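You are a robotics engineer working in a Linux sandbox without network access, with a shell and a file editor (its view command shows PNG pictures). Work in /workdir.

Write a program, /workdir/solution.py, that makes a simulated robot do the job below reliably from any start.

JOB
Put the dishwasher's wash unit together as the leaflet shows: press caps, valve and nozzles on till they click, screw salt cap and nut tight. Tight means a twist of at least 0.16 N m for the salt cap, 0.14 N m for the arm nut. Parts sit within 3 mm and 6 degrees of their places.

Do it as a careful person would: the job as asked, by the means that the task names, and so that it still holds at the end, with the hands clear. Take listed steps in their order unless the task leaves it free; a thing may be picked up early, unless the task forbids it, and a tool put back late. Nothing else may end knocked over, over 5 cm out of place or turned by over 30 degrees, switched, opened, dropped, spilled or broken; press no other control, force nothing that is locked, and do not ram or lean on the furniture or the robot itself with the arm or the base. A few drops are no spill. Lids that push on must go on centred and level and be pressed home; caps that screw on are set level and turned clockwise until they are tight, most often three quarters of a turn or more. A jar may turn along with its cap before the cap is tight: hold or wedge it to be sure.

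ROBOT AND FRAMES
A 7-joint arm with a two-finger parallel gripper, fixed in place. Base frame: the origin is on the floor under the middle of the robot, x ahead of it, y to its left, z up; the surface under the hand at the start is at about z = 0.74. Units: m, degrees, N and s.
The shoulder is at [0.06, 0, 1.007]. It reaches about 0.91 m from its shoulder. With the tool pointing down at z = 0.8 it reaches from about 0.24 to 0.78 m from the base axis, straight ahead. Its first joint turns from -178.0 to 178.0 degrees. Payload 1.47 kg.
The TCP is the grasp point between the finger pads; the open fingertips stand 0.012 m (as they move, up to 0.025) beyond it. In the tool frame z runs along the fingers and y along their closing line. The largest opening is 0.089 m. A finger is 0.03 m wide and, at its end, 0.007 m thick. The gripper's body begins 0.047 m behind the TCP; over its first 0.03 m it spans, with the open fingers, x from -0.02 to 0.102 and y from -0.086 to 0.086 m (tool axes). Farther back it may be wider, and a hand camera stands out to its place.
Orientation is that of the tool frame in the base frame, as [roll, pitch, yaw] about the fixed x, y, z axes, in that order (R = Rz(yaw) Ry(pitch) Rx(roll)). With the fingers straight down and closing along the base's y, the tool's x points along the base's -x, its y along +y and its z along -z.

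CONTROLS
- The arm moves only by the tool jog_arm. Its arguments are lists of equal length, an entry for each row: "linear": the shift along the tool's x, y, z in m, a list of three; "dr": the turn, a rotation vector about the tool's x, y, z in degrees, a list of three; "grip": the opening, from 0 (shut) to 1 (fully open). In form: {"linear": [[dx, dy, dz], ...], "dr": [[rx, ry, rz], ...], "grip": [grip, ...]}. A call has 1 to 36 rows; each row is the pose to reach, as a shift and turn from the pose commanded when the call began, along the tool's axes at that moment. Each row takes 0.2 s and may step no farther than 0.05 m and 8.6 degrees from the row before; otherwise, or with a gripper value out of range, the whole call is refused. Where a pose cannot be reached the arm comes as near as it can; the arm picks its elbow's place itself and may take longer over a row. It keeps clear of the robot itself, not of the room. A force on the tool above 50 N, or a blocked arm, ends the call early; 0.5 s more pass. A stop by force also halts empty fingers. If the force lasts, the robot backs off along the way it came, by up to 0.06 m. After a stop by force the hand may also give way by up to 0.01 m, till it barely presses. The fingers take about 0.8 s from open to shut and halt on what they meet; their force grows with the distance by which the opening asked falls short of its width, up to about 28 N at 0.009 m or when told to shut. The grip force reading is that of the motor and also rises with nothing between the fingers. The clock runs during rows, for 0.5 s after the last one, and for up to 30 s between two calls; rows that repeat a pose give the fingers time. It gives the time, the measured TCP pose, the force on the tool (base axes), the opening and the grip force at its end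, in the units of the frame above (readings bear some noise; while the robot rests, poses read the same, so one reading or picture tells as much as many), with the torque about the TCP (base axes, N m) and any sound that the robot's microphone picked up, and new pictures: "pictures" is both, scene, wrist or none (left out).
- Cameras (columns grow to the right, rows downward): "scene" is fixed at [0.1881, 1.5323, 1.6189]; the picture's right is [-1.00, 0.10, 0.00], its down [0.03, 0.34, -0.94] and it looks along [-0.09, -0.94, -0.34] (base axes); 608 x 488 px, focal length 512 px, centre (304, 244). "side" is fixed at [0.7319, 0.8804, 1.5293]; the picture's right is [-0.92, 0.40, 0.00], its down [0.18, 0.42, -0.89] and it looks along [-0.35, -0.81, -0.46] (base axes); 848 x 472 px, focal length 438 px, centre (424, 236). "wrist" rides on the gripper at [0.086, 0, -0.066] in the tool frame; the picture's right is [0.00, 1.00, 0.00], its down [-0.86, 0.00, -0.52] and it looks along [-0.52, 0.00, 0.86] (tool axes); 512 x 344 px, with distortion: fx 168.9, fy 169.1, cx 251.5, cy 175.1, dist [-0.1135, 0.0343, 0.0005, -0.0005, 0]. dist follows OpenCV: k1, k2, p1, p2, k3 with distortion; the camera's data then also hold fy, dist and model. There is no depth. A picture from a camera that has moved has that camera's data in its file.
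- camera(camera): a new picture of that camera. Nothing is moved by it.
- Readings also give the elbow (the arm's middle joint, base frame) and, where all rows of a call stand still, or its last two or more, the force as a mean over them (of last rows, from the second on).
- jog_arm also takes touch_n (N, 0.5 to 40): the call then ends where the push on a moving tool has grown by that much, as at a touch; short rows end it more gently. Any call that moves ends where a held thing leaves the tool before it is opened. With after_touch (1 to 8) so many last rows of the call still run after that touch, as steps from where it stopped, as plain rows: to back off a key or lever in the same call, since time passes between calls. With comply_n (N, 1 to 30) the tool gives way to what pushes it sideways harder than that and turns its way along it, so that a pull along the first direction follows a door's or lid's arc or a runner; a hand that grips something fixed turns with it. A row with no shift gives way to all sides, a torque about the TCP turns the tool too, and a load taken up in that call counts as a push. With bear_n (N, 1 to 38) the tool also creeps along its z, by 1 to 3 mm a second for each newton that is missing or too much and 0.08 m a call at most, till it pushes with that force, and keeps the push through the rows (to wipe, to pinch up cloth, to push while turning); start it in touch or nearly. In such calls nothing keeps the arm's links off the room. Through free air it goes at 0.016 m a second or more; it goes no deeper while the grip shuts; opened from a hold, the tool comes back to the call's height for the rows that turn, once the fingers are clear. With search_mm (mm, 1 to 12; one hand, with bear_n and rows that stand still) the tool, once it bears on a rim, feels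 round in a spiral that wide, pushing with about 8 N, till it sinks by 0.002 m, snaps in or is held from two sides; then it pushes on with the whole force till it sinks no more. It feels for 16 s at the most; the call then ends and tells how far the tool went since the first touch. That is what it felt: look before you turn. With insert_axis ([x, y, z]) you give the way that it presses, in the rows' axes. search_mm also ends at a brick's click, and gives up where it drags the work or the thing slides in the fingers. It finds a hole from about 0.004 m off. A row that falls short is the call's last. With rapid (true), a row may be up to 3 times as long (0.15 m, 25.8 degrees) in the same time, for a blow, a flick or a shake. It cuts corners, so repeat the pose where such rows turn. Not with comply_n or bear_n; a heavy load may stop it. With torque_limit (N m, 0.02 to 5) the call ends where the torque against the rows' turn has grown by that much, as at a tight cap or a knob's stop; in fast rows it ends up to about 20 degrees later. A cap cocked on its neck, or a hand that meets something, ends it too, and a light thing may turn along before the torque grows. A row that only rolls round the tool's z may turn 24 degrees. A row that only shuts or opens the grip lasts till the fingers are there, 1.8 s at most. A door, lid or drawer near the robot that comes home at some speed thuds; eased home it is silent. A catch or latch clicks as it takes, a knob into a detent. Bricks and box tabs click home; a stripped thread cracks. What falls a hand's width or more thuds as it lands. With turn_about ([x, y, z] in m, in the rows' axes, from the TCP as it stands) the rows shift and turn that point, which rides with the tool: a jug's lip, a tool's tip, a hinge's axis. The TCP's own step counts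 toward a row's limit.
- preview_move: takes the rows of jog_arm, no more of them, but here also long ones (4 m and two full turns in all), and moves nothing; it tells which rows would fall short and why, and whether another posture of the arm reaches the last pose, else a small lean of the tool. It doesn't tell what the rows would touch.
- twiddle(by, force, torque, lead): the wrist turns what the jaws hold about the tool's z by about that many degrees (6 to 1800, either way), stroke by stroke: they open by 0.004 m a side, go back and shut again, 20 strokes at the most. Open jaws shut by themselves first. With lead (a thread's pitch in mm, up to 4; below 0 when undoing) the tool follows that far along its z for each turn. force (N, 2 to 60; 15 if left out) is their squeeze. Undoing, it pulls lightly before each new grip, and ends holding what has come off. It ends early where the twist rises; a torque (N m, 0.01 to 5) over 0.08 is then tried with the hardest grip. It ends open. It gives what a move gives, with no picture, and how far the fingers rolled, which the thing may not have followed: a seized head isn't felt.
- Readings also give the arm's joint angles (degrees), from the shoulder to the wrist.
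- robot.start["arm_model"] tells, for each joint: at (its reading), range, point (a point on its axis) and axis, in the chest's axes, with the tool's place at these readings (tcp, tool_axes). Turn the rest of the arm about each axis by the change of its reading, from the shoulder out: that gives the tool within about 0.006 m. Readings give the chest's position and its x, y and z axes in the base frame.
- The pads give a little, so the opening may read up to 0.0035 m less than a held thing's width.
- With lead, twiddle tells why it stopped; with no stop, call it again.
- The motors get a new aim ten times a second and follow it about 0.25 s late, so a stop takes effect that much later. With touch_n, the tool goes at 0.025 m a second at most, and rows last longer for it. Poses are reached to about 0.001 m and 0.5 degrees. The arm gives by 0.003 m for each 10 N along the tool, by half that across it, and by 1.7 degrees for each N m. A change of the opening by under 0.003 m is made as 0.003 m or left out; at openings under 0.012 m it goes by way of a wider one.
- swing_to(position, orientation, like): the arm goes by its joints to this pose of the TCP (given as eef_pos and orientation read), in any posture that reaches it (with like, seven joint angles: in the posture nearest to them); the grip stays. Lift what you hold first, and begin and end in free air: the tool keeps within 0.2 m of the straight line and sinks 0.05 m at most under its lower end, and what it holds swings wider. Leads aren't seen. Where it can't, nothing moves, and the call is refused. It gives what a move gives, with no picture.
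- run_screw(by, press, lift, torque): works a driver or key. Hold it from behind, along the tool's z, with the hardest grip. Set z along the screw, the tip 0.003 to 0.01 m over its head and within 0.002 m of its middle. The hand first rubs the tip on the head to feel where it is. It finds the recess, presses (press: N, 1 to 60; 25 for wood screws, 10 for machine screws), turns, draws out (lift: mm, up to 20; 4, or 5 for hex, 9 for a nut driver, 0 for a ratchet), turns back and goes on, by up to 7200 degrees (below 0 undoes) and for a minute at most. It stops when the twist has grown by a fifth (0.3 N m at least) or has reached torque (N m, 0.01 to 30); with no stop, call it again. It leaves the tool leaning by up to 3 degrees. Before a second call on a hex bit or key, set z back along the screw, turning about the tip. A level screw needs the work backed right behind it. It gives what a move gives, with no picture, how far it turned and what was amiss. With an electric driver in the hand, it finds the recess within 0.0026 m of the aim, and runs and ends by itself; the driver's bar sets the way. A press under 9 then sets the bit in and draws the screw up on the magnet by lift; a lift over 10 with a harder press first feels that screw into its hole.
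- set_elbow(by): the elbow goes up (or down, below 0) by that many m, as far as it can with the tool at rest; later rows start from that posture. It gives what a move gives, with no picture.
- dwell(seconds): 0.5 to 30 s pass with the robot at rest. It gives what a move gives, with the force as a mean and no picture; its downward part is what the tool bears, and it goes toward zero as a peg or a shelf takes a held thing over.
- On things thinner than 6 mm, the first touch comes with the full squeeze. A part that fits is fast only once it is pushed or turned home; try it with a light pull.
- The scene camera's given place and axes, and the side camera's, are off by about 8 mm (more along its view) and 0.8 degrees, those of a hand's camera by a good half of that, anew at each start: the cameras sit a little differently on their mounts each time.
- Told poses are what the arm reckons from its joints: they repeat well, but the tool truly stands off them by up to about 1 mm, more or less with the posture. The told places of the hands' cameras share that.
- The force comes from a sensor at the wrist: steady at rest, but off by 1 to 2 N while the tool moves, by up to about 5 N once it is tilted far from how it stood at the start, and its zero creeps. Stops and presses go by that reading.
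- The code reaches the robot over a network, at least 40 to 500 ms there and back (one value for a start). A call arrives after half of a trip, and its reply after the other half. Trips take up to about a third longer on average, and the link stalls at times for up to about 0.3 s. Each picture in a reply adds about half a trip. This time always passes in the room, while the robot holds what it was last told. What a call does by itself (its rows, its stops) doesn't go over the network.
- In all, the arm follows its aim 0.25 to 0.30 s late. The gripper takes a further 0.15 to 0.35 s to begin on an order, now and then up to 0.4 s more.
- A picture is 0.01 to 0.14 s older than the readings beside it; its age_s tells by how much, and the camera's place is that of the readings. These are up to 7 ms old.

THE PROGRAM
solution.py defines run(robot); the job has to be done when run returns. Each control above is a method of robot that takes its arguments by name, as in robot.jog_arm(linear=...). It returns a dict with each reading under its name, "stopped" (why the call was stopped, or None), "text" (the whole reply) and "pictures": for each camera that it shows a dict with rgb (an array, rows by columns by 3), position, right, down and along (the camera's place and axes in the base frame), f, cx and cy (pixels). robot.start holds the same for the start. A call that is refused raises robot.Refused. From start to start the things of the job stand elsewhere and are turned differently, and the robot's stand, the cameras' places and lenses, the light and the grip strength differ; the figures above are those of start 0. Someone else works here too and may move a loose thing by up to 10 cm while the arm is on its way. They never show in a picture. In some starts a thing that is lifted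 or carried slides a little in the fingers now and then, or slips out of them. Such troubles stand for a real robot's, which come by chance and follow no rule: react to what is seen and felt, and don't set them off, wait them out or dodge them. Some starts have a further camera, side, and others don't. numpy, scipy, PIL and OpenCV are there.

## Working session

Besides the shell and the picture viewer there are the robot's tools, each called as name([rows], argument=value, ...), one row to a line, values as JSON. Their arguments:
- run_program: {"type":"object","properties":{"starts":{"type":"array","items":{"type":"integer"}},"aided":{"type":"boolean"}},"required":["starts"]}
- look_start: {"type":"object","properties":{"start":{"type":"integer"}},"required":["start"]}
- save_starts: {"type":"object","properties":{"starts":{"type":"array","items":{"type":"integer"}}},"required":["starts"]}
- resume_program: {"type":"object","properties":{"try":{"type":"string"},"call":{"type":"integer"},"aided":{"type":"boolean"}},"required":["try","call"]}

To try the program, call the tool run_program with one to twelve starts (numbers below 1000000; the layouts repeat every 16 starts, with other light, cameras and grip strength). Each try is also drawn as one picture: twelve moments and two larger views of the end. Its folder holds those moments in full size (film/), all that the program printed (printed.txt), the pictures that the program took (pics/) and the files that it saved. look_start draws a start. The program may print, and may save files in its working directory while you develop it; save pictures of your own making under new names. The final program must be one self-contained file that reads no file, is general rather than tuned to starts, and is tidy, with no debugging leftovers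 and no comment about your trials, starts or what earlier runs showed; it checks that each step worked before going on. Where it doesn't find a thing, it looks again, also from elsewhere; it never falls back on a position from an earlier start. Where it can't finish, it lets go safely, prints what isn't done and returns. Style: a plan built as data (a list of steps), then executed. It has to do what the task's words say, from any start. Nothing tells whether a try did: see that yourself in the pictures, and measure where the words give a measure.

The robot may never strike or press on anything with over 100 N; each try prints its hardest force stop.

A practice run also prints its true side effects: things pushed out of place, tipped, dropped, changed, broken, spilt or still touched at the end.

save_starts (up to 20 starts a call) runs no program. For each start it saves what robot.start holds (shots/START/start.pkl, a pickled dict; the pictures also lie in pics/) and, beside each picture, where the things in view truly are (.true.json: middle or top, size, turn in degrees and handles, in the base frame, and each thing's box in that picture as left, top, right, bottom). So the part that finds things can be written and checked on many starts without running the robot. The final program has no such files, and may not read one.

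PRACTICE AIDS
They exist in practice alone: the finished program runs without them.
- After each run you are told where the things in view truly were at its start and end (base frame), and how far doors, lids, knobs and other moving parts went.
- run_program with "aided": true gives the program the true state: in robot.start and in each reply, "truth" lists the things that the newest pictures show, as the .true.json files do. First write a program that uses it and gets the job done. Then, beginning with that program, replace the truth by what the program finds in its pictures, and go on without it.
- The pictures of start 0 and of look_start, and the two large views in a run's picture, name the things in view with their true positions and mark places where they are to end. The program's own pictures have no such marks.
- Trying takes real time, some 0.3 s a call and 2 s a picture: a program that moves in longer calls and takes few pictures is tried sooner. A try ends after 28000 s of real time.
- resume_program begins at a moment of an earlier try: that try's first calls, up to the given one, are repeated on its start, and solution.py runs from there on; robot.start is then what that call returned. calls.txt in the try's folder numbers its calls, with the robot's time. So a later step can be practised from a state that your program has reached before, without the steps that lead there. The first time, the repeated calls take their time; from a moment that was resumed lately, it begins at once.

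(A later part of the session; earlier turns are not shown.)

```bash
cd /workdir && cat src/50_looking* src/60_handling*
```

```text
# --------------------------------------------------------------------------------------------------------- looking

FOUND, STILL_THERE = 0.5, 0.3
LEAFLET_REST = Pose(np.zeros(3), turn([1, 0, 0], 60))
ON_FLOOR = (0.01, 0.01, 0.0005, FIXED, FIXED, 0.1)
IN_PLACE = (0.001, 0.001, FIXED, FIXED, FIXED, 0.03)


def in_view(body, picture, blockers):
    return picture.shows(body.pose(body.shape.face), blockers).mean()


class Looker:
    """Moves the hand about and keeps the bench's record in line with the pictures."""

    def __init__(self, robot):
        self.arm = Arm(robot)
        self.bench = Bench()
        self.calibration = Calibration()
        self.held = None
        self.load = None

    def picture(self):
        return Picture(self.arm.shoot(), self.calibration)

    def way_to(self, goal, start=None, opening=None):
        hand = hand_shape(self.arm.opening, opening or self.arm.opening)
        return self.bench.room(self.held).route(start or self.arm.aim, goal, hand, self.load)

    def view_from(self, eye, tilt=0, facing=None):
        """Takes a picture with the camera at about this place."""
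        room, hand = self.bench.room(self.held), hand_shape(self.arm.opening)
        outward = azimuth(eye)
        liked = 0 if facing is None else wrap(facing - outward)
        options = []
        for roll in {liked, *range(-120, 121, 40)}:
            for lean in range(tilt, 46, 8):
                for rise in (0, 0.02, 0.05, 0.1):
                    axes = tool_axes(outward + roll, lean)
                    wished = Pose(eye + rise * UP - axes @ CAMERA, axes)
                    pose = drawn_in(wished).moved(-0.001 * level(outward))
                    pose = pose.moved(max(0.23 - apart(pose.p, SHOULDER), 0) * level(azimuth(pose.p)))
                    cost = abs(roll - liked) / 40 + (lean - tilt) / 8 + 100 * rise + 200 * apart(pose.p, wished.p)
                    if within_reach(pose):
                        options.append((cost, pose))
        pose = best_of(options, lambda pose: room.clearance(pose, hand, self.load), enough=0.02, least=0.012)
        if pose is None:
            raise Trouble("there is no room for a look")
        self.arm.move(self.way_to(pose), exact=False)
        return self.picture()

    def view_afar(self, bearing):
        return self.view_from(at_height(SHOULDER + 0.55 * level(bearing), 1.13), tilt=25)

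    def view_around(self, middle, skew=0):
        """Four pictures that cover a tray's worth of the table."""
        axes = turn(UP, azimuth(middle) + skew)
        return [self.view_from(at_height(middle + axes @ (out, side, 0), 0.99), tilt=20)
                for out, side in ((-0.07, -0.08), (0.08, -0.08), (0.08, 0.08), (-0.07, 0.08))]

    def find_base(self):
        """Looks to both sides of the hand till the base shows."""
        first, pictures = azimuth(self.arm.pose.p), []
        for swings in ((0,), (30,), (-30,), (60,), (-60,), (15, -15), (90, 45), (-45, -90)):
            pictures += [self.view_afar(np.clip(first + swing, -150, 150)) for swing in swings]
            base, match = search_base(pictures, SHOULDER + 0.3 * level(first), 0.7)
            log('   find base', round(match, 2))  #dev
            if match > 0.8:
                return base
        raise Trouble("the base was not found")

    def survey(self, step):
        """Finds the base, calibrates the camera on it, and finds the leaflet, the trays and the parts."""
        self.arm.retreat()
        bench = self.bench = Bench()
        bench.base = self.find_base()
        middle = bench.base.pose.p
        side = 1 if azimuth(self.arm.pose.p) < azimuth(middle) else -1
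        far = [self.view_afar(azimuth(middle) + side * swing) for swing in (-40, -20, 0, 20, 40)]
        self.calibrate(far)
        leaflets = search(LEAFLET, far, middle, 0.6, [bench.base], rest=LEAFLET_REST, floor=TABLE_Z, cell=0.004)
        bench.leaflet = leaflets[0][1] if leaflets and leaflets[0][0] > STILL_THERE else None
        near = [self.view_from(at_height(middle + CAMERA[0] * level(facing), 0.985), facing=facing)
                for facing in azimuth(middle) + np.array([-135, -45, 45, 135])]
        if self.calibrate(far + near) < 0.8:
            raise Trouble("the camera could not be calibrated on the base")
        for score, tray in search(TRAY, far + near, middle, 0.7, bench.fixtures(), floor=TABLE_Z, cell=0.004):
            if score > 0.4 and all(apart(tray.pose.p, other.pose.p) > 0.24 for other in bench.trays):
                bench.trays.append(tray)
        if not bench.trays:
            raise Trouble("no tray was found")
        found = []
        for tray in bench.trays:
            pictures = self.view_around(tray.pose.p)
            tray.pose = fit(tray, pictures, ON_FLOOR, [bench.base])[0].pose
            found += self.sightings(pictures + near, tray.pose.p)
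        self.record(found, FOUND)
        for part in bench.parts:
            self.find(part)
        dev_survey(self)  #dev

    def calibrate(self, pictures):
        """Calibrates the camera on the base; returns the match."""
        self.bench.base.pose, self.calibration, match = calibrate(self.bench.base, pictures, self.calibration.mount)
        log('   calibrated', round(match, 2))  #dev
        return match

    def sightings(self, pictures, middle, floor=TABLE_Z + 0.002):
        """Where the missing parts may stand, or lie if they have been lost: (score, name, body)."""
        missing = [part.name for part in self.bench.parts if not part.body]
        lost = [part.name for part in self.bench.parts if not part.body and part.doubtful]
        return [(score, name, body) for name in dict.fromkeys(missing)
                for shape, rest in KINDS[name].rests[:1 + (name in lost)]
                for score, body in search(shape, pictures, middle, 0.26, self.bench.fixtures(), rest, floor,
                                          count=3 + missing.count(name))]

    def record(self, sightings, least):
        """Shares out among the missing parts the places that are free and stand on a floor, as suits them all best."""
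        bench, places = self.bench, []
        known = [body for body in bench.bodies(self.held) if body not in bench.trays]
        for score, name, body in sorted(sightings, key=lambda entry: -entry[0]):
            drop = body.lowest - bench.floor_at(body.skin.mean(0))
            if score > least and abs(drop) < 0.012:
                body.pose = body.pose.moved(-drop * UP)
                if not any(map(body.overlaps, known)):
                    rivals = next((rivals for first, rivals in places if body.overlaps(first)), None)
                    if rivals:
                        rivals.setdefault(name, (score - 0.9 * least, body))
                    else:
                        places.append((body, {name: (score - 0.9 * least, body)}))
        missing = [part for part in bench.parts if not part.body]
        worth = [[rivals.get(part.name, [0])[0] for _, rivals in places] for part in missing]
        for row, column in zip(*linear_sum_assignment(np.reshape(worth, (len(missing), len(places))), maximize=True)):
            if worth[row][column]:
                missing[row].put(places[column][1][missing[row].name][1].pose)
                log('   record', missing[row].name, missing[row].body.pose.p * 1e3, round(worth[row][column] + 0.9 * least, 2), 'lean', round(missing[row].body.pose.lean), {k: round(v[0] + 0.9 * least, 2) for k, v in places[column][1].items()})  #dev

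    def look_again(self, middle, least=FOUND, skew=0):
        """Looks at the table round this point, strikes parts that have gone from the record, and finds missing ones."""
        bench, pictures = self.bench, self.view_around(middle, skew)
        for part in bench.loose():
            if part.body and part is not self.held and apart(part.body.pose.p, middle) < 0.22:
                if judge(part.body, pictures, ON_FLOOR, bench.bodies(part))[1] < STILL_THERE:
                    log('   struck', part.name)  #dev
                    part.strike()
        self.record(self.sightings(pictures, middle), least)
        if apart(middle, bench.base.pose.p) < 0.25:
            self.record(self.sightings(pictures, bench.base.pose.p, TABLE_Z + DECK * MM), least)

    def find(self, part):
        """Makes sure that the part is in the record, looking first where it was last seen."""
        places = [part.last_seen, *(tray.pose.p for tray in self.bench.trays), self.bench.base.pose.p]
        for least, skew in ((FOUND, 0), (0.35, 45)):
            for middle in places:
                if not part.body and middle is not None:
                    self.look_again(middle, least, skew)
        if not part.body:
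            raise Trouble(f"the {part.name} was not found")

    def tell_ends(self, part):
        """Looks at a round part that has been lost from close by, to see which of its ends is its top."""
        pose, blockers = part.body.pose, self.bench.bodies(part)
        if on_its_side(pose):
            pictures = [self.view_from(part.top + 0.09 * UP + side * 0.08 * pose.R[:, 2],
                                       facing=heading(side * pose.R[:, 2])) for side in (1, -1)]
        else:
            pictures = [self.view_from(part.top + 0.11 * UP)]
        found = [fit(part.body_at(pose), pictures, ON_FLOOR, blockers)
                 for pose in (pose, pose.turned(pose.R[:, 0], 180, part.middle))]
        log('   ends', [(round(body.pose.lean), round(heading(body.pose.R[:, 2])), round(match, 2), count) for body, match, count in found])  #dev
        body, _, _ = max(found, key=lambda entry: entry[1] - 0.08 * (entry[0].pose.lean > 135))
        part.put(body.pose.moved((part.body.lowest - body.lowest) * UP))
        part.doubtful = False

    def look_at(self, part, facing):
        """Measures the part's place from straight above; tells whether it and its neighbours stand as recorded."""
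        bench, place = self.bench, part.body.pose.p
        ahead = 0.02 * bool(part.kind.shape.period) * level(facing)
        picture = self.view_from(part.top + ahead + 0.11 * UP, facing=facing)
        body, match = locate(part.body, picture, bench.bodies(part))
        score = match * colour_share(body, [picture], bench.bodies(part)) ** 0.5
        log('   nadir', (body.pose.p - place) * 1e3, round(match, 2), round(score, 2))  #dev
        part.put(Pose(at_height(body.pose.p, place[2]), body.pose.R))
        gone = [part] * bool(score < STILL_THERE)
        for other in bench.loose():
            if other is not part and other.body and apart(other.body.pose.p, place) < 0.15:
                blockers = bench.bodies(other)
                if in_view(other.body, picture, blockers) > 0.9:
                    score = judge(other.body, [picture], ON_FLOOR, blockers)[1]
                    if score < 0.35: log('   neighbour', other.name, round(score, 2))  #dev
                    gone += [other] * bool(score < 0.08)
        for other in gone:
            other.strike()
        if gone:
            self.look_again(place)
        return not gone

    def track_base(self, picture):
        """Corrects the poses of the base and the spray arm from a picture taken over them; tells whether it could."""
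        bench = self.bench
        load = [Body(self.load.shape, picture.tool @ self.load.pose)] if self.load else []
        others = [part.body for part in bench.parts
                  if part.body and part is not self.held and bench.on_base(part.body.pose.p)]
        base, match, count = sight(bench.base, picture, load + others)
        log('   base', (base.pose.p - bench.base.pose.p) * 1e3, round(wrap(base.pose.yaw - bench.base.pose.yaw), 2), round(match, 2), count)  #dev
        if match < 0.7 or count < 30:
            return False
        bench.move_base(base.pose)
        return not bench.part("spray arm").step or self.track_spray_arm(picture, load)

    def track_spray_arm(self, picture, load):
        """Finds how the spray arm, which spins freely, is turned; its nozzles go along."""
        bench = self.bench
        spray, nozzles = bench.part("spray arm"), [part for part in bench.fitted() if part.step.on]
        drums = tuple(drum(8, 14, 30, part.step.at[0]) for part in nozzles)
        shape = replace(SPRAY_ARM, drums=SPRAY_ARM.drums + drums, outlined=drums)
        blockers = load + [part.body for part in bench.fitted() if part.name == "arm nut"]
        hub, found = bench.seat(spray.step).p, []
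        for yaw in spray.body.pose.yaw + np.array([0, 30, -30, 60, -60, 90]):
            poses = [standing(hub, yaw + change) for change in np.arange(-16, 16, 0.2)]
            body = likeliest(Body(shape, standing(hub, yaw)), picture, poses, blockers)
            found.append(fit(body, [picture], (0.0003, 0.0003, 0.001, FIXED, 0.01, 0.05), blockers, body.pose.R,
                             (2, 1.5, 1.5)))
            if found[-1][1] > 0.6:
                break
        body, match, count = max(found, key=lambda entry: entry[1])
        log('   arm', body.pose.R.T @ (body.pose.p - hub) * 1e3, 'yaw', round(wrap(body.pose.yaw - bench.base.pose.yaw), 2), 'lean', round(body.pose.lean, 1), round(match, 2), count, len(found))  #dev
        if match < 0.4 or count < 20:
            return False
        spray.put(standing(at_height(body.pose.p, hub[2]), body.pose.yaw))
        for part in nozzles:
            part.put(bench.seat(part.step))
        return True

    def look_over_base(self):
        """Brings the base's pose up to date from high above it, wherever it has gone; returns the pictures."""
        bench = self.bench
        pictures = self.view_around(bench.base.pose.p)
        if not any(map(self.track_base, pictures)):
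            pose = search_base(pictures, bench.base.pose.p, 0.35)[0].pose
            if apart(pose.p, bench.base.pose.p) < 0.15:
                bench.move_base(standing(pose.p, bench.base.pose.yaw + wrap(pose.yaw - bench.base.pose.yaw, 180)))
            if not any(map(self.track_base, pictures)):
                raise Trouble("the base was not found")
        return pictures

    def check(self, part):
        """Makes sure that the part shows in its place: from where the hand is, or else from two other sides."""
        for look in range(3):
            facing = azimuth(part.top) + 140 * look - 210
            picture = self.view_from(part.top + 0.12 * UP, facing=facing) if look else self.picture()
            self.track_base(picture)
            body, score = judge(part.body, [picture], IN_PLACE, self.bench.bodies(part))
            log('   check', (body.pose.p - part.body.pose.p) * 1e3, round(wrap(body.pose.yaw - part.body.pose.yaw), 1), round(score, 2))  #dev
            if score > STILL_THERE:
                return
        part.strike()
        raise Trouble(f"the {part.name} does not show in its place")


# -------------------------------------------------------------------------------------------------------- handling

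PLAY = 0.009
TILTS = (0, 5, 10, 15, 20, 26, 32, 40)
TIPPED = 65


def turns_of(kind, pose):
    """The poses in which the part looks the same as in this one."""
    if kind.shape.period:
        return [pose, pose @ standing((0, 0, 0), 180)]
    return [standing(pose.p, azimuth(pose.p) + roll) for roll in range(-150, 151, 15)]


def grasps_of(kind, tilt, hold):
    """The grasps with this tilt, each with its cost."""
    sides = [0] if not kind.shape.period else range(0, 360, 180 // len(kind.widths))
    shifts = [0] if kind.shape.period else [0, 5, -5, 9, -9]
    return [(abs(shift) / 3 + side % 180 / 90, grasp_of(kind, side, tilt, shift * MM, hold))
            for side in sides for shift in shifts]


def tipping_grasps(part):
    """Grasps, each with its cost, in which tilting the hand tips a toppled part over by a quarter turn.

    The side on which it is to land stands out beyond the fingers' edge. Lying, its top should face the camera."""
    pose, width, height = part.body.pose, 2 * part.kind.radius, part.kind.top * MM
    if on_its_side(pose):
        length, tall, gripped = height, width, part.middle - 0.0045 * UP
        facings = [(0, heading(pose.R[:, 2])), (20, heading(-pose.R[:, 2]))]
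    else:
        length, tall, gripped = width, height, part.top - min(0.016, 0.7 * height) * UP
        facings = [(abs(roll) / 100, azimuth(pose.p) + roll) for roll in range(-150, 151, 30)]
    grasps = []
    for cost, facing in facings:
        for tilt in (-20, -12, -5, 0, 6, 12, 20):
            axes = tool_axes(facing, tilt)
            tips = gripped + max(0.018 - length / 2, 0) * axes[:, 0]
            topples = 90 - TIPPED + tilt < np.degrees(np.arctan2(tall, length)) - 6
            if topples and tips[2] - 0.015 * abs(axes[2, 0]) > part.body.lowest + 0.001:
                tool = Pose(tips - fingertip(width) * axes[:, 2], axes)
                grasps.append((cost + abs(tilt + 12) / 4, Grasp(pose.inverse() @ tool, width, "tip")))
    return grasps


def prying_grasps(part, inward):
    """Deep grasps with a finger on each side of the rim, the part near the fingers' front edge; each with its cost."""
    sides = [heading(inward) + side - part.body.pose.yaw for side in (90, -90)]
    grasps = [grasp_of(part.kind, 0, 0, -0.009, part.kind.top - 1.5) for _ in sides]
    return [(0, Grasp(standing((0, 0, 0), side) @ grasp.tool, grasp.width, "pry")) for side, grasp in zip(sides, grasps)]


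def stance(room, poses, grasp, liked=0):
    """Of these poses of a part, one that leaves the hand room, with the wrist turned about as liked; or None."""
    hand = hand_shape(grasp.width + PLAY)
    options = [(abs(wrist_turn(pose @ grasp.tool) - liked) / 150, pose) for pose in poses
               if within_reach(pose @ grasp.tool) and within_reach((pose @ grasp.tool).moved(0.025 * UP))]
    return best_of(options, lambda pose: room.shaft(pose @ grasp.tool, hand, 0.04))


class Handler(Looker):
    """Takes parts up, carries them and puts them down. The load is the held part's body in the tool's frame."""

    in_work = grasp = as_gripped = None

    @property
    def load_pose(self):
        return self.arm.pose @ self.load.pose

    def tool_for(self, pose):
        """The tool's pose that puts the held part in this one."""
        return pose @ self.load.pose.inverse()

    def plan_grasp(self, part, place, tilts, hold):
        """A grasp that suits the part both where it is and at the place: (its pose, the grasp), or None.

        A part that is toppled, or jammed on a tray's rim, gets a grasp that serves to set that right."""
        kind, room, rim = part.kind, self.bench.room(part), self.bench.rim_under(part)
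        if part.toppled or rim:
            grasps, places = prying_grasps(part, rim[1]) if rim else tipping_grasps(part), [[part.body.pose]]
        else:
            grasps = [(cost + tilt / 5, grasp) for tilt in tilts for cost, grasp in grasps_of(kind, tilt, hold)]
            places = [[part.body.pose] if kind.shape.period else turns_of(kind, part.body.pose), turns_of(kind, place)]

        def gap(grasp):
            poses = [stance(room, poses, grasp) for poses in places]
            hand = hand_shape(grasp.width + PLAY)
            return min(room.shaft(pose @ grasp.tool, hand, 0.04) if pose else -1 for pose in poses)

        grasp = best_of(grasps, gap)
        return grasp and (stance(room, places[0], grasp), grasp)

    def pick(self, part, place, tilts, hold):
        """Takes hold of the part so that it can be set at the place; tells whether any grasp suits."""
        self.in_work = part
        for _ in range(5):
            self.find(part)
            if part.doubtful and not part.kind.shape.period:
                self.tell_ends(part)
            plan, before = self.plan_grasp(part, place, tilts, hold), part.body.pose
            if not plan:
                return False
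            pose, grasp = plan
            if self.look_at(part, facing_of(pose @ grasp.tool)) and apart(before.p, part.body.pose.p) < 0.003:
                pose = part.body.pose @ before.inverse() @ pose
                rim = self.bench.rim_under(part)
                if self.reach_over(part, pose @ grasp.tool, grasp.width + PLAY):
                    self.close_on(part, pose, grasp)
                    if grasp.purpose == "pry" and rim:
                        self.pry(*rim)
                    return True
        raise Trouble(f"the {part.name} does not stay in its place")

    def reach_over(self, part, tool, opening):
        """Brings the open fingers just over the part; tells whether it still stands there."""
        high = drawn_in(tool.moved(0.05 * UP))
        low = drawn_in(Pose(at_height(tool.p, part.top[2] + 0.032), tool.R))
        self.arm.move(self.way_to(high, opening=opening), opening)
        if self.arm.follow(line(high, low, 0.005) + [low] * 2, touch_n=6):
            raise Trouble(f"the fingers met something over the {part.name}")
        self.arm.settle()
        body, match = locate(part.body, self.picture(), self.bench.bodies(part))
        log('   hover', (body.pose.p - part.body.pose.p) * 1e3, round(match, 2))  #dev
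        return match > STILL_THERE and apart(body.pose.p, part.body.pose.p) < 0.003

    def close_on(self, part, pose, grasp):
        arm, tool = self.arm, pose @ grasp.tool
        if arm.touch(tool, 0.004, force=4):
            raise Trouble(f"the fingers met something beside the {part.name}")
        arm.set_opening(0)
        if abs(arm.opening - grasp.width) > 0.003:
            raise Trouble(f"the fingers did not close on the {part.name}")
        pitch = twist_between(tool, arm.pose)[1][1]
        in_hand = Pose(arm.pose.local(pose.p) * (1, 0, 1), turn([0, 1, 0], -pitch) @ grasp.tool.R.T)
        log('   in hand', arm.pose.local(pose.p) * 1e3, 'roll', round(wrist_turn(tool)), 'tilt', round(180 - tool.lean))  #dev
        self.held, self.grasp, self.load = part, grasp, Body(part.kind.shape, in_hand)
        self.as_gripped = self.picture()

    def pry(self, tray, inward):
        """Levers the held part off the tray's rim: the fingers' heel holds the tray down while the hand tips back."""
        arm, start = self.arm, self.arm.aim
        heel = start([-0.015, 0, fingertip(self.grasp.width)])
        rows = [start.turned(start.R[:, 1], tilt, heel) for tilt in range(0, 33, 2)]
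        pressed = [pose.moved(9 * give(heel)) for pose in rows]
        arm.follow(line(start, pressed[0], 0.002) + pressed[:1])  #dev
        for k in range(1, 17, 4): arm.follow(pressed[k:k + 4]); self.picture()  #dev
        #FINAL arm.follow(line(start, pressed[0], 0.002) + pressed)
        clear = rows[-1].moved(0.012 * UP)
        arm.follow(line(arm.aim, clear, 0.003) + [clear])
        arm.follow(line(clear, clear.moved(0.016 * inward), 0.003))
        picture = self.picture()
        stayed, dragged = (fit(Body(TRAY, tray.pose.moved(shift * inward)), [picture], ON_FLOOR)[1] for shift in (0, 0.016))
        log('   pried', round(stayed, 2), round(dragged, 2))  #dev
        if dragged > stayed:
            arm.follow(line(arm.aim, clear, 0.003) + line(clear, start, 0.003, 3))
            self.let_go()
            raise Trouble("a part is jammed on the tray's rim")

    def holds(self):
        return self.held and abs(self.arm.opening - self.grasp.width) < 0.004

    def watch_load(self):
        """Makes sure that the held part sits in the fingers as it was gripped; returns the picture."""
        picture = self.picture()
        if not self.holds() or has_slid(self.load, self.as_gripped, picture):
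            raise Trouble(f"the {self.held.name} has slid in the fingers")
        return picture

    def carry_over(self, pose, height):
        """Carries the held part to this height over the pose."""
        lift = upward(self.arm.aim, 0.04)
        self.arm.move(lift + self.way_to(drawn_in(self.tool_for(pose).moved(height * UP)), lift[-1]))

    def draw_clear(self):
        """Draws the held part up out of what guides it; tells whether it came under a light pull."""
        arm, room = self.arm, self.bench.room(self.held)
        for height in np.arange(0, 0.1, 0.005):
            if Body(self.load.shape, self.load_pose.moved(height * UP)).gap_to(room.points) > 0.002:
                break
        self.unload()
        came = not height or not arm.follow(upward(arm.aim, height, 0.002), touch_n=5)
        if came:
            self.held.turned = 0
        return came

    def unload(self):
        for _ in range(4):
            if abs(self.arm.force[2]) > 1.5 or np.linalg.norm(self.arm.force) > 2.5:
                self.arm.bear(0.1 * self.arm.force[2])

    def let_go(self):
        """Opens the fingers; the part is recorded where it was held."""
        self.unload()
        self.held.put(standing(self.load_pose.p, self.load_pose.yaw))
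        self.held = self.load = None
        self.arm.set_opening(self.grasp.width + PLAY)
        self.arm.settle()

    def rise(self, height=0.045):
        self.arm.move(upward(self.arm.aim, height), exact=False)

    def tipping_spot(self):
        """A pose in which the held part touches a tray's floor with the hand tipped far over to one side, or None."""
        room, hand, options = self.bench.room(self.held), hand_shape(self.grasp.width + PLAY), []
        for spot in self.bench.tray_spots()[::2]:
            for roll in (-120, -90, -60, 60, 90, 120):
                tool = Pose(spot, tool_axes(azimuth(spot) + roll, TIPPED))
                body = Body(self.load.shape, tool @ self.load.pose)
                tool = tool.moved(spot - at_height(body.skin.mean(0), body.lowest))
                if overreach(tool) < -0.02 and apart(tool([0, 0, -0.25]), SHOULDER) > 0.33:
                    options.append((10 * apart(spot, self.held.middle) + abs(abs(roll) - 90) / 30, tool))

        def gap(tool):
            around = Body(self.load.shape, tool @ self.load.pose).gap_to(room.points)
            return min(room.shaft(tool, hand, 0.08), around - 0.012) if around > 0.012 else -1

        tool = best_of(options, gap, enough=0.012, least=0.003)
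        return tool and tool @ self.load.pose

    def put_down(self):
        """Sets the held part on a free spot; where something has come to stand there, on another."""
        arm, bench, part = self.arm, self.bench, self.held
        for _ in range(3):
            if self.grasp.purpose == "tip":
                spot = self.tipping_spot()
            else:
                spot = stance(bench.room(part), turns_of(part.kind, bench.free_spot(part)), self.grasp)
            if not spot:
                break
            self.carry_over(spot, 0.06)
            near, deep = (self.tool_for(spot).moved(height * UP) for height in (0.006, -0.012))
            arm.follow(line(arm.aim, near, 0.005) + line(near, deep, 0.0012), touch_n=3)
            if self.load_pose.p[2] < spot.p[2] + 0.008:
                log('   set down', (self.load_pose.p - spot.p) * 1e3, arm.force, arm.reply['joint angles'])  #dev
                self.let_go()
                part.put(standing(at_height(part.body.pose.p, spot.p[2]), part.body.pose.yaw))
                if self.grasp.purpose != "carry":
                    part.strike()
                return self.rise(0.06)
            self.rise()
            self.look_again(spot.p)
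        raise Trouble(f"there is no room to put the {part.name} down")

    def shift(self, part):
        """Sets the part down where the hand can take it as it likes; tells whether it could be taken."""
        kind = part.kind
        deeper = 6 * (len(kind.shape.outlined) < 2)
        if not self.pick(part, self.bench.free_spot(part), TILTS, min(kind.top - 4, kind.hold + deeper)):
            return False
        self.put_down()
        return True

    def make_room(self, part):
        """Shifts the part, or else one of its neighbours."""
        near = [other for other in self.bench.loose() if other.body and apart(other.top, part.top) < 0.15]
        near.sort(key=lambda other: (other is not part, other.body.gap_to(part.body.skin)))
        if not any(other.body and self.shift(other) for other in near[:4]):
            raise Trouble(f"the {part.name} cannot be reached")

    def free_hand(self):
        """Whatever has happened: leaves the hand empty and clear of things."""
        if self.holds():
            try:
                if self.draw_clear():
                    return self.put_down()
            except Trouble:
                if self.holds():
                    self.arm.touch(Pose(at_height(self.arm.aim.p, TABLE_Z), self.arm.aim.R), 0.003)
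        if self.holds():
            self.let_go()
        elif self.held:
            self.held.put(self.load_pose)
            self.held.strike()
            self.held = self.load = None
        self.arm.set_opening(self.arm.opening + PLAY * (self.arm.grip == 0))
        self.rise()
```

```bash
cd /workdir && cat src/70_fitting*
```

```text
# --------------------------------------------------------------------------------------------------------- fitting

ATTEMPTS = 6
STIRS = ((0.8, 4), (1.4, 3.5), (0.7, 6), (2.0, 3.5), (2.6, 3.5), (0.7, 10))
PUSHES = (11, 17, 23, 29, 35, 41)


class Fitter(Handler):
    """Carries out the plan's steps: sets parts on their seats and makes them fast."""

    @property
    def height(self):
        """The height of the held part's foot over the deck, in mm."""
        return (self.load_pose.p[2] - TABLE_Z) / MM - DECK

    def seat_poses(self, part, step, grasp):
        """The part's poses on its seat over which the arm can also hover."""
        hover = (max(step.entry, step.over) + 13 - step.home) * MM * UP
        return [pose for pose in turns_of(part.kind, self.bench.seat(step))
                if within_reach((pose @ grasp.tool).moved(hover))]

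    def seat_tilts(self, part, step):
        """The least tilts of the tool at which the part can be set on its seat."""
        room = self.bench.room(part)
        for index, tilt in enumerate(TILTS):
            if any(stance(room, self.seat_poses(part, step, grasp), grasp)
                   for _, grasp in grasps_of(part.kind, tilt, part.kind.hold)):
                return TILTS[index:index + 1 + (index > 0)]
        raise Trouble(f"the seat of the {part.name} cannot be reached")

    def choose(self, step):
        """Of the loose parts that suit the step: one that is on its seat already, or else the one with most room."""
        bench = self.bench

        def worth(part):
            if not part.body:
                return -1
            on_seat = apart(part.top, bench.seat(step).p) < 0.005
            return part.body.gap_to(bench.room(part).points) + on_seat - 0.5 * part.toppled

        return max((part for part in bench.loose() if part.name == step.part), key=worth)

    def fetch(self, part, step):
        """Takes hold of the part in a grasp that suits its seat; tells whether it is caught on that seat already."""
        for _ in range(7):
            if not self.pick(part, self.bench.seat(step), self.seat_tilts(part, step), part.kind.hold):
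                self.make_room(part)
            elif self.grasp.purpose != "carry":
                self.put_down()
            elif apart(part.top, self.bench.seat(step).p) > 0.005:
                return False
            elif self.draw_clear():
                self.put_down()
            else:
                return True
        raise Trouble(f"the {part.name} cannot be taken")

    def hover(self, step):
        """Holds the part over its seat and looks at both; returns the seat as it shows, turned as suits the hand."""
        bench, part = self.bench, self.held
        for _ in range(3):
            place = bench.seat(step).p
            inward = wrap(heading(bench.base.pose.p - place) - azimuth(place))
            liked = 150 if step.pitch else inward if step.on else 0
            seat = stance(bench.room(part), self.seat_poses(part, step, self.grasp), self.grasp, liked)
            if not seat:
                raise Trouble(f"there is no room to fit the {part.name}")
            self.carry_over(seat, (max(step.entry, step.over) + 12 - step.home) * MM)
            if not self.track_base(self.watch_load()):
                raise Trouble("the base is not where it was")
            seen = bench.seat(step)
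            if apart(seen.p, seat.p) < 0.005:
                return standing(seen.p, seat.yaw + wrap(seen.yaw - seat.yaw, 180) * bool(part.kind.shape.period))
        raise Trouble(f"the seat of the {part.name} does not stay in its place")

    def set_on(self, step):
        """Fetches the step's part and brings it to rest on its seat, still held; returns it."""
        part = self.in_work = self.choose(step)
        caught = self.fetch(part, step)
        if step.rest < step.entry:
            self.work_in(step, self.load_pose if caught else self.descend(step, self.hover(step)))
        elif not caught:
            self.plug_in(step)
        return part

    def descend(self, step, seat):
        """Lines the part up over its guide, coming from the side both times to even out the joints' play; lowers it."""
        above = self.tool_for(Pose(over_deck(seat.p, step.entry + 2.5), seat.R))
        centred = Pose(at_height(above.p, self.arm.aim.p[2]), above.R)
        rows = [above.moved(0.0015 * level(azimuth(above.p) + 90))] * 2 + [above] * 2
        self.arm.move([centred] + line(centred, rows[0]) + rows[1:3])
        log('   over', (self.load_pose.p - seat.p)[:2] * 1e3, round(self.height, 1))  #dev
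        self.lower(step, rows)
        log('   down', (self.load_pose.p - seat.p)[:2] * 1e3, round(self.height, 1), 'F', self.arm.force)  #dev
        return seat

    def lower(self, step, rows):
        """After these rows, lowers the part till it meets something: slowly at its entry and at its rest."""
        rows = list(rows)
        for height, stride in ((step.entry - 2.5, 0.0008), (step.rest + 3, 0.0045), (step.rest - 9, 0.0012)):
            drop = (rows[-1] @ self.load.pose).p[2] - over_deck(rows[-1].p, height)[2]
            rows += line(rows[-1], rows[-1].moved(-drop * UP), stride) if drop > 0 else []
        if not self.arm.follow(rows, touch_n=3):
            raise Trouble(f"the {self.held.name} met no seat")

    def work_in(self, step, seat):
        """Where the part catches on its way to its rest, stirs it under a light push till it goes on."""
        lowest, stirs = step.entry, list(STIRS)
        if self.height > step.rest + 1.2:
            self.watch_load()
        while self.height > step.rest + 1.2:
            if self.height < lowest - 0.7:
                seat, lowest, stirs = Pose(self.load_pose.p, seat.R), self.height, list(STIRS)
            if not stirs:
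                raise Trouble(f"the {step.part} does not go onto its seat")
            before = self.height
            self.stir(seat, *stirs.pop(0))
            log('   stirred', len(STIRS) - len(stirs), (self.load_pose.p - self.bench.seat(step).p)[:2] * 1e3, round(self.height, 1), 'F', self.arm.force)  #dev
            if step.rest + 1.2 < self.height < before - 0.7:
                self.arm.bear(1)
                self.lower(step, [self.arm.aim])
                log('   lowered', (self.load_pose.p - self.bench.seat(step).p)[:2] * 1e3, round(self.height, 1), 'F', self.arm.force)  #dev

    def stir(self, seat, radius, push):
        """Bears on the part and moves it round the seat's middle by this radius (mm), twisting it to and fro."""
        arm, room, hand = self.arm, self.bench.room(self.held), hand_shape(self.grasp.width)
        middle = at_height(seat.p, self.load_pose.p[2])
        tool = self.tool_for(Pose(middle, seat.R))
        clear = all(within_reach(pose) and room.clearance(pose, hand) > 0.001
                    for pose in (tool.turned(UP, twist, middle) for twist in (-10, 10)))
        twist = 10 if clear and not self.load.shape.period else 1.2
        rows = [tool.turned(UP, twist * np.sin(k * np.pi / 4), middle)
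                .moved(push * give(middle) + radius * MM * min(1, k / 4, (20 - k) / 3) * level(30 * k))
                for k in range(21)]
        arm.follow(line(arm.aim, rows[0], 0.002) + rows[:1])
        arm.follow(rows[1:], touch_n=6)

    def plug_in(self, step):
        """Brings the part into the mouth of its push fit and pushes it in as far as the fingers' hold allows.

        The spray arm rocks and spins at the lightest touch. So a nozzle comes down beside its spigot's middle,
        bears on the spigot till the arm is steady, and only then slides along the arm into line."""
        arm, bench = self.arm, self.bench
        for _ in range(3):
            seat = self.hover(step)
            outward = level(heading(seat.p - bench.base.pose.p)) * bool(step.on)
            self.descend(step, seat.moved(0.004 * outward))
            arm.bear(4)
            self.note(step, 'loaded')  #dev
            for _ in range(3):
                aside = (self.load_pose.p - seat.p) @ outward
                if aside > 0.0011:
                    goal = arm.aim.moved(-(aside + 0.0003) * outward)
                    arm.follow(line(arm.aim, goal, 0.0007) + [goal])
                    self.note(step, 'slid')  #dev
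            arm.bear(4)
            if self.track_base(self.picture()) and apart(self.load_pose.p, bench.seat(step).p) < 0.003:
                if self.push_in(step):
                    return
            self.note(step, 'missed')  #dev
            self.draw_clear()
        raise Trouble(f"the {step.part} does not go onto its seat")

    def push_in(self, step):
        """Pushes on the held part by degrees; tells whether it has sunk into its fit by more than the seat yields."""
        arm, clicks, height, force = self.arm, self.arm.clicks, self.height, self.arm.force[2]
        yielding = 0.03 + 0.15 * (step.at[0] / 109) ** 2 * bool(step.on)
        self.note(step, 'begin')  #dev
        for _ in range(8):
            arm.bear(arm.force[2] + (8 if arm.force[2] < 6 else 5))
            sunk = height - self.height - yielding * (arm.force[2] - force)
            self.note(step, f'push({sunk:.1f})')  #dev
            if arm.clicks > clicks or sunk > 4.2:
                return True
            if arm.force[2] > 24 or arm.force[2] > 9 and sunk < 0.55:
                break
        return sunk > 2

    def leave(self, part, step):
        """Records the part as fitted, takes the hand away and looks at the result."""
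        part.put(self.bench.seat(step))
        part.step = step
        self.rise()
        self.check(part)

    def lay(self, step):
        part = self.set_on(step)
        self.let_go()
        self.leave(part, step)

    def press(self, step):
        clicks = self.arm.clicks
        part = self.set_on(step)
        self.let_go()
        if self.arm.clicks == clicks:
            self.press_home(part, step)
        self.leave(part, step)

    def press_home(self, part, step):
        """Presses on the part's top with the shut fingers, harder and harder, till it clicks."""
        arm, clicks, axes = self.arm, self.arm.clicks, self.arm.aim.R
        tips = Pose(0.013 * axes[:, 0] * (axes[2, 0] > 0.03) - fingertip(0) * axes[:, 2] + part.kind.top * MM * UP, axes)
        clear = (step.rest - step.home + 6) * MM * UP
        arm.move(line(arm.aim, tips.moved(over_deck(part.top, step.home) + clear)))
        picture = self.picture()
        if not self.track_base(picture):
            raise Trouble("the base is not where it was")
        seat = self.bench.seat(step)
        entered = Body(part.kind.shape, seat.moved(0.7 * (step.rest - step.home) * MM * UP))
        log('   entered', round(locate(entered, picture, (), rise=0.002)[1], 2))  #dev
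        if locate(entered, picture, (), rise=0.002)[1] < 0.58:
            part.strike()
            raise Trouble(f"the {part.name} has come off its seat")
        on_top = tips.moved(seat.p)
        log('   press aim', (on_top.p + clear - arm.aim.p) * 1e3)  #dev
        arm.set_opening(0)
        arm.move(line(arm.aim, on_top.moved(clear)))
        if not arm.touch(on_top.moved(-0.008 * UP), 0.0015):
            raise Trouble(f"the {part.name} is not on its seat")
        log('   top met', (arm.pose.p - on_top.p) * 1e3)  #dev
        at_home = arm.pose.p[2] < on_top.p[2] + 0.0007
        for push in PUSHES:
            if arm.clicks == clicks:
                arm.bear(push)
                log('   press', push, 'F', arm.force, 'at', (arm.pose.p - on_top.p) * 1e3)  #dev
        arm.bear(0)
        if arm.clicks == clicks and not at_home:
            raise Trouble(f"the {part.name} does not click home")

    def screw(self, step):
        part = self.set_on(step)
        needed = 360 * (step.rest - step.home) / step.pitch
        if not self.wind(step, needed + 720 - part.turned):
            raise Trouble(f"the {part.name} does not take its thread")
        if part.turned < needed / 2:
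            self.wind(step, -part.turned - 60)
            raise Trouble(f"the {part.name} is cocked on its thread")
        self.tighten(step)
        self.let_go()
        self.leave(part, step)

    def sweep(self, start, axis, stride, most):
        """Rows that turn the hand about the upright axis, clockwise by the stride each, as far as there is room."""
        room, hand, rows = self.bench.room(self.held), hand_shape(self.grasp.width + PLAY), []
        while len(rows) < min(35, most / abs(stride)):
            pose = start.turned(UP, -stride * (len(rows) + 1), axis)
            if not within_reach(pose) or wrist_turn(pose) * np.sign(stride) < -140 or room.clearance(pose, hand) < 0.002:
                break
            rows.append(pose)
        return rows

    def regrip(self, axis, stride, most):
        """Opens the fingers, turns the hand about the held part's axis, and shuts them again."""
        arm = self.arm
        free = self.tool_for(standing(axis, self.load_pose.yaw))
        arm.follow([free])
        arm.set_opening(self.grasp.width + PLAY)
        arm.move([free] + self.sweep(free, axis, stride, most))
        arm.set_opening(0)
        if not self.holds():
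            raise Trouble(f"the {self.held.name} has left its seat")

    def wind(self, step, degrees):
        """Turns the held part clockwise along its thread, stroke by stroke; tells whether a rising twist ended it."""
        arm, part, stride = self.arm, self.held, 8 * np.sign(degrees)
        axis, goal, lead = self.load_pose.p, part.turned + degrees, -step.pitch * MM / 360 * UP
        for _ in range(40):
            began = self.tool_for(standing(axis, self.load_pose.yaw))
            rows = [pose.moved(2 * give(axis) + lead * stride * (k + 1))
                    for k, pose in enumerate(self.sweep(began, axis, stride, abs(goal - part.turned)))]
            stop = rows and arm.follow(rows, torque_limit=0.1 if degrees > 0 else 0.5)
            turned = wrap(facing_of(began) - facing_of(arm.pose) - 20 * stride) + 20 * stride
            part.turned += turned
            axis = axis + lead * turned + 0.00012 * arm.force * (1, 1, 0)
            log('   stroke', len(rows), round(part.turned), 'F', arm.force, 'T', round(arm.twist, 3), 'axis', (axis - self.bench.seat(step).p) * 1e3, 'h', round(self.height, 1))  #dev
            if stop and degrees > 0 and max(self.nudge(axis) for _ in range(2)) > 0.1:
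                return True
            if (goal - part.turned) * np.sign(degrees) < 8:
                break
            self.regrip(axis, -stride, abs(goal - part.turned) + 8)
        return False

    def nudge(self, axis):
        """Turns the held part on by a little; returns the twist that this takes."""
        self.arm.follow([self.arm.aim.turned(UP, -degrees, axis) for degrees in (1.2, 2.4, 2.4)])
        log('   nudge', 'F', self.arm.force, 'T', round(self.arm.twist, 3), round(facing_of(self.arm.pose), 1))  #dev
        return self.arm.twist

    def tighten(self, step):
        """Turns on till the twist, measured against that of the open hand, is safely over the step's torque."""
        arm, axis = self.arm, self.load_pose.p
        for _ in range(4):
            for _ in range(10):
                if arm.twist < step.torque + 0.07:
                    self.nudge(axis)
            loaded = arm.twist
            self.unload()
            arm.set_opening(self.grasp.width + PLAY)
            log('   tight', round(loaded - arm.twist, 3))  #dev
            if loaded - arm.twist > step.torque + 0.04:
                return
            self.regrip(axis, -8, 32)
        raise Trouble(f"the {step.part} does not get tight")

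    def align(self, step):
        """Turns the spray arm, which spins freely, till it lies along the base."""
        arm, bench, part = self.arm, self.bench, self.bench.part(step.part)
        for _ in range(4):
            hub = part.body.pose.p
            facing = azimuth(hub) + wrap(part.body.pose.yaw + 90 - azimuth(hub), 180)
            if not self.track_base(self.view_from(over_deck(hub, 190), facing=facing)):
                raise Trouble("the base is not where it was")
            askew = wrap(part.body.pose.yaw - bench.base.pose.yaw, 180)
            if abs(askew) < 0.8:
                return
            holds = [part.body.pose @ Pose(np.array([x, 0, 5]) * MM - fingertip(0.026) * axes[:, 2], axes)
                     for x in (-93, 93, -61, 61) for axes in (tool_axes(0), tool_axes(180))]
            options = [(abs(wrist_turn(tool)) / 150 - apart(tool.p, hub) / 0.03, tool) for tool in holds
                       if all(within_reach(pose.moved(0.045 * UP)) for pose in (tool, tool.turned(UP, -askew, hub)))]
            room = Room([bench.base, *filter(None, [bench.leaflet])])
            tool = best_of(options, lambda tool: min(room.clearance(tool.turned(UP, -k * askew, hub), hand_shape(0.044))
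                                                     for k in (0, 0.5, 1)))
            if not tool:
                raise Trouble("the spray arm cannot be reached")
            arm.move(self.way_to(tool.moved(0.045 * UP), opening=0.044), 0.044)
            if arm.touch(tool, 0.004, force=4):
                raise Trouble("the fingers met something beside the spray arm")
            arm.set_opening(0)
            arm.follow([tool.turned(UP, -k * askew, hub) for k in np.linspace(0, 1, int(abs(askew) / 2) + 3)], touch_n=8)
            arm.set_opening(0.044)
            self.rise()
            part.put(standing(hub, part.body.pose.yaw - askew))
        raise Trouble("the spray arm does not stay along the base")

    def inspect(self, step):
        """Looks the finished unit over, and fits anew what has left its place."""
        bench, pictures = self.bench, self.look_over_base()
        for part in bench.fitted():
            blockers, own_step = bench.bodies(part), part.step
            if max(in_view(part.body, picture, blockers) for picture in pictures) > 0.6:
                score = judge(part.body, pictures, IN_PLACE, blockers)[1]
                log('   inspect', part.name, round(score, 2))  #dev
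                if score < STILL_THERE:
                    try:
                        self.check(part)
                    except Trouble:
                        self.perform(own_step)
        self.arm.retreat()

    def perform(self, step):
        """Carries the step out; after a mishap, frees the hand, looks anew and tries again."""
        for attempt in range(ATTEMPTS):
            try:
                if attempt:
                    self.recover(step)
                elif self.arm.contorted:
                    self.arm.retreat()
                return getattr(self, step.action)(step)
            except Trouble as trouble:
                log('   TROUBLE', trouble)  #dev
                mishap = trouble
        raise mishap

    def recover(self, step):
        """Frees the hand and looks at the unit and for the part in work, which may have dropped onto its seat."""
        bench, part = self.bench, self.in_work
        self.free_hand()
        if step.action == "survey":
            return
        self.arm.retreat()
        pictures = self.look_over_base()
        if part and not part.body and part.name == step.part:
            resting = Body(part.kind.shape, bench.seat(step).moved((step.rest - step.home) * MM * UP))
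            score = judge(resting, pictures, IN_PLACE, bench.bodies())[1]
            log('   on seat', round(score, 2))  #dev
            if score > FOUND:
                return part.put(resting.pose)
        if part and part.last_seen is not None:
            self.look_again(part.last_seen)


def run(robot):
    fitter = Fitter(robot)
    for index, step in enumerate(PLAN):
        log('=====', step, step.at)  #dev
        try:
            fitter.perform(step)
        except Trouble as trouble:
            log('   GIVEN UP')  #dev
            if step.part not in ('', 'feed tower', 'bearing ring', 'spray arm', 'arm nut'): fitter.free_hand(); continue  #dev
            print(f"Stopped: {trouble}. Not done: {'; '.join(map(str, PLAN[index:]))}.")
            try:
                fitter.free_hand()
                fitter.arm.retreat()
            except Trouble as trouble:
                print(f"The hand could not be taken clear: {trouble}.")
            return
    print("The wash unit is put together.")
```

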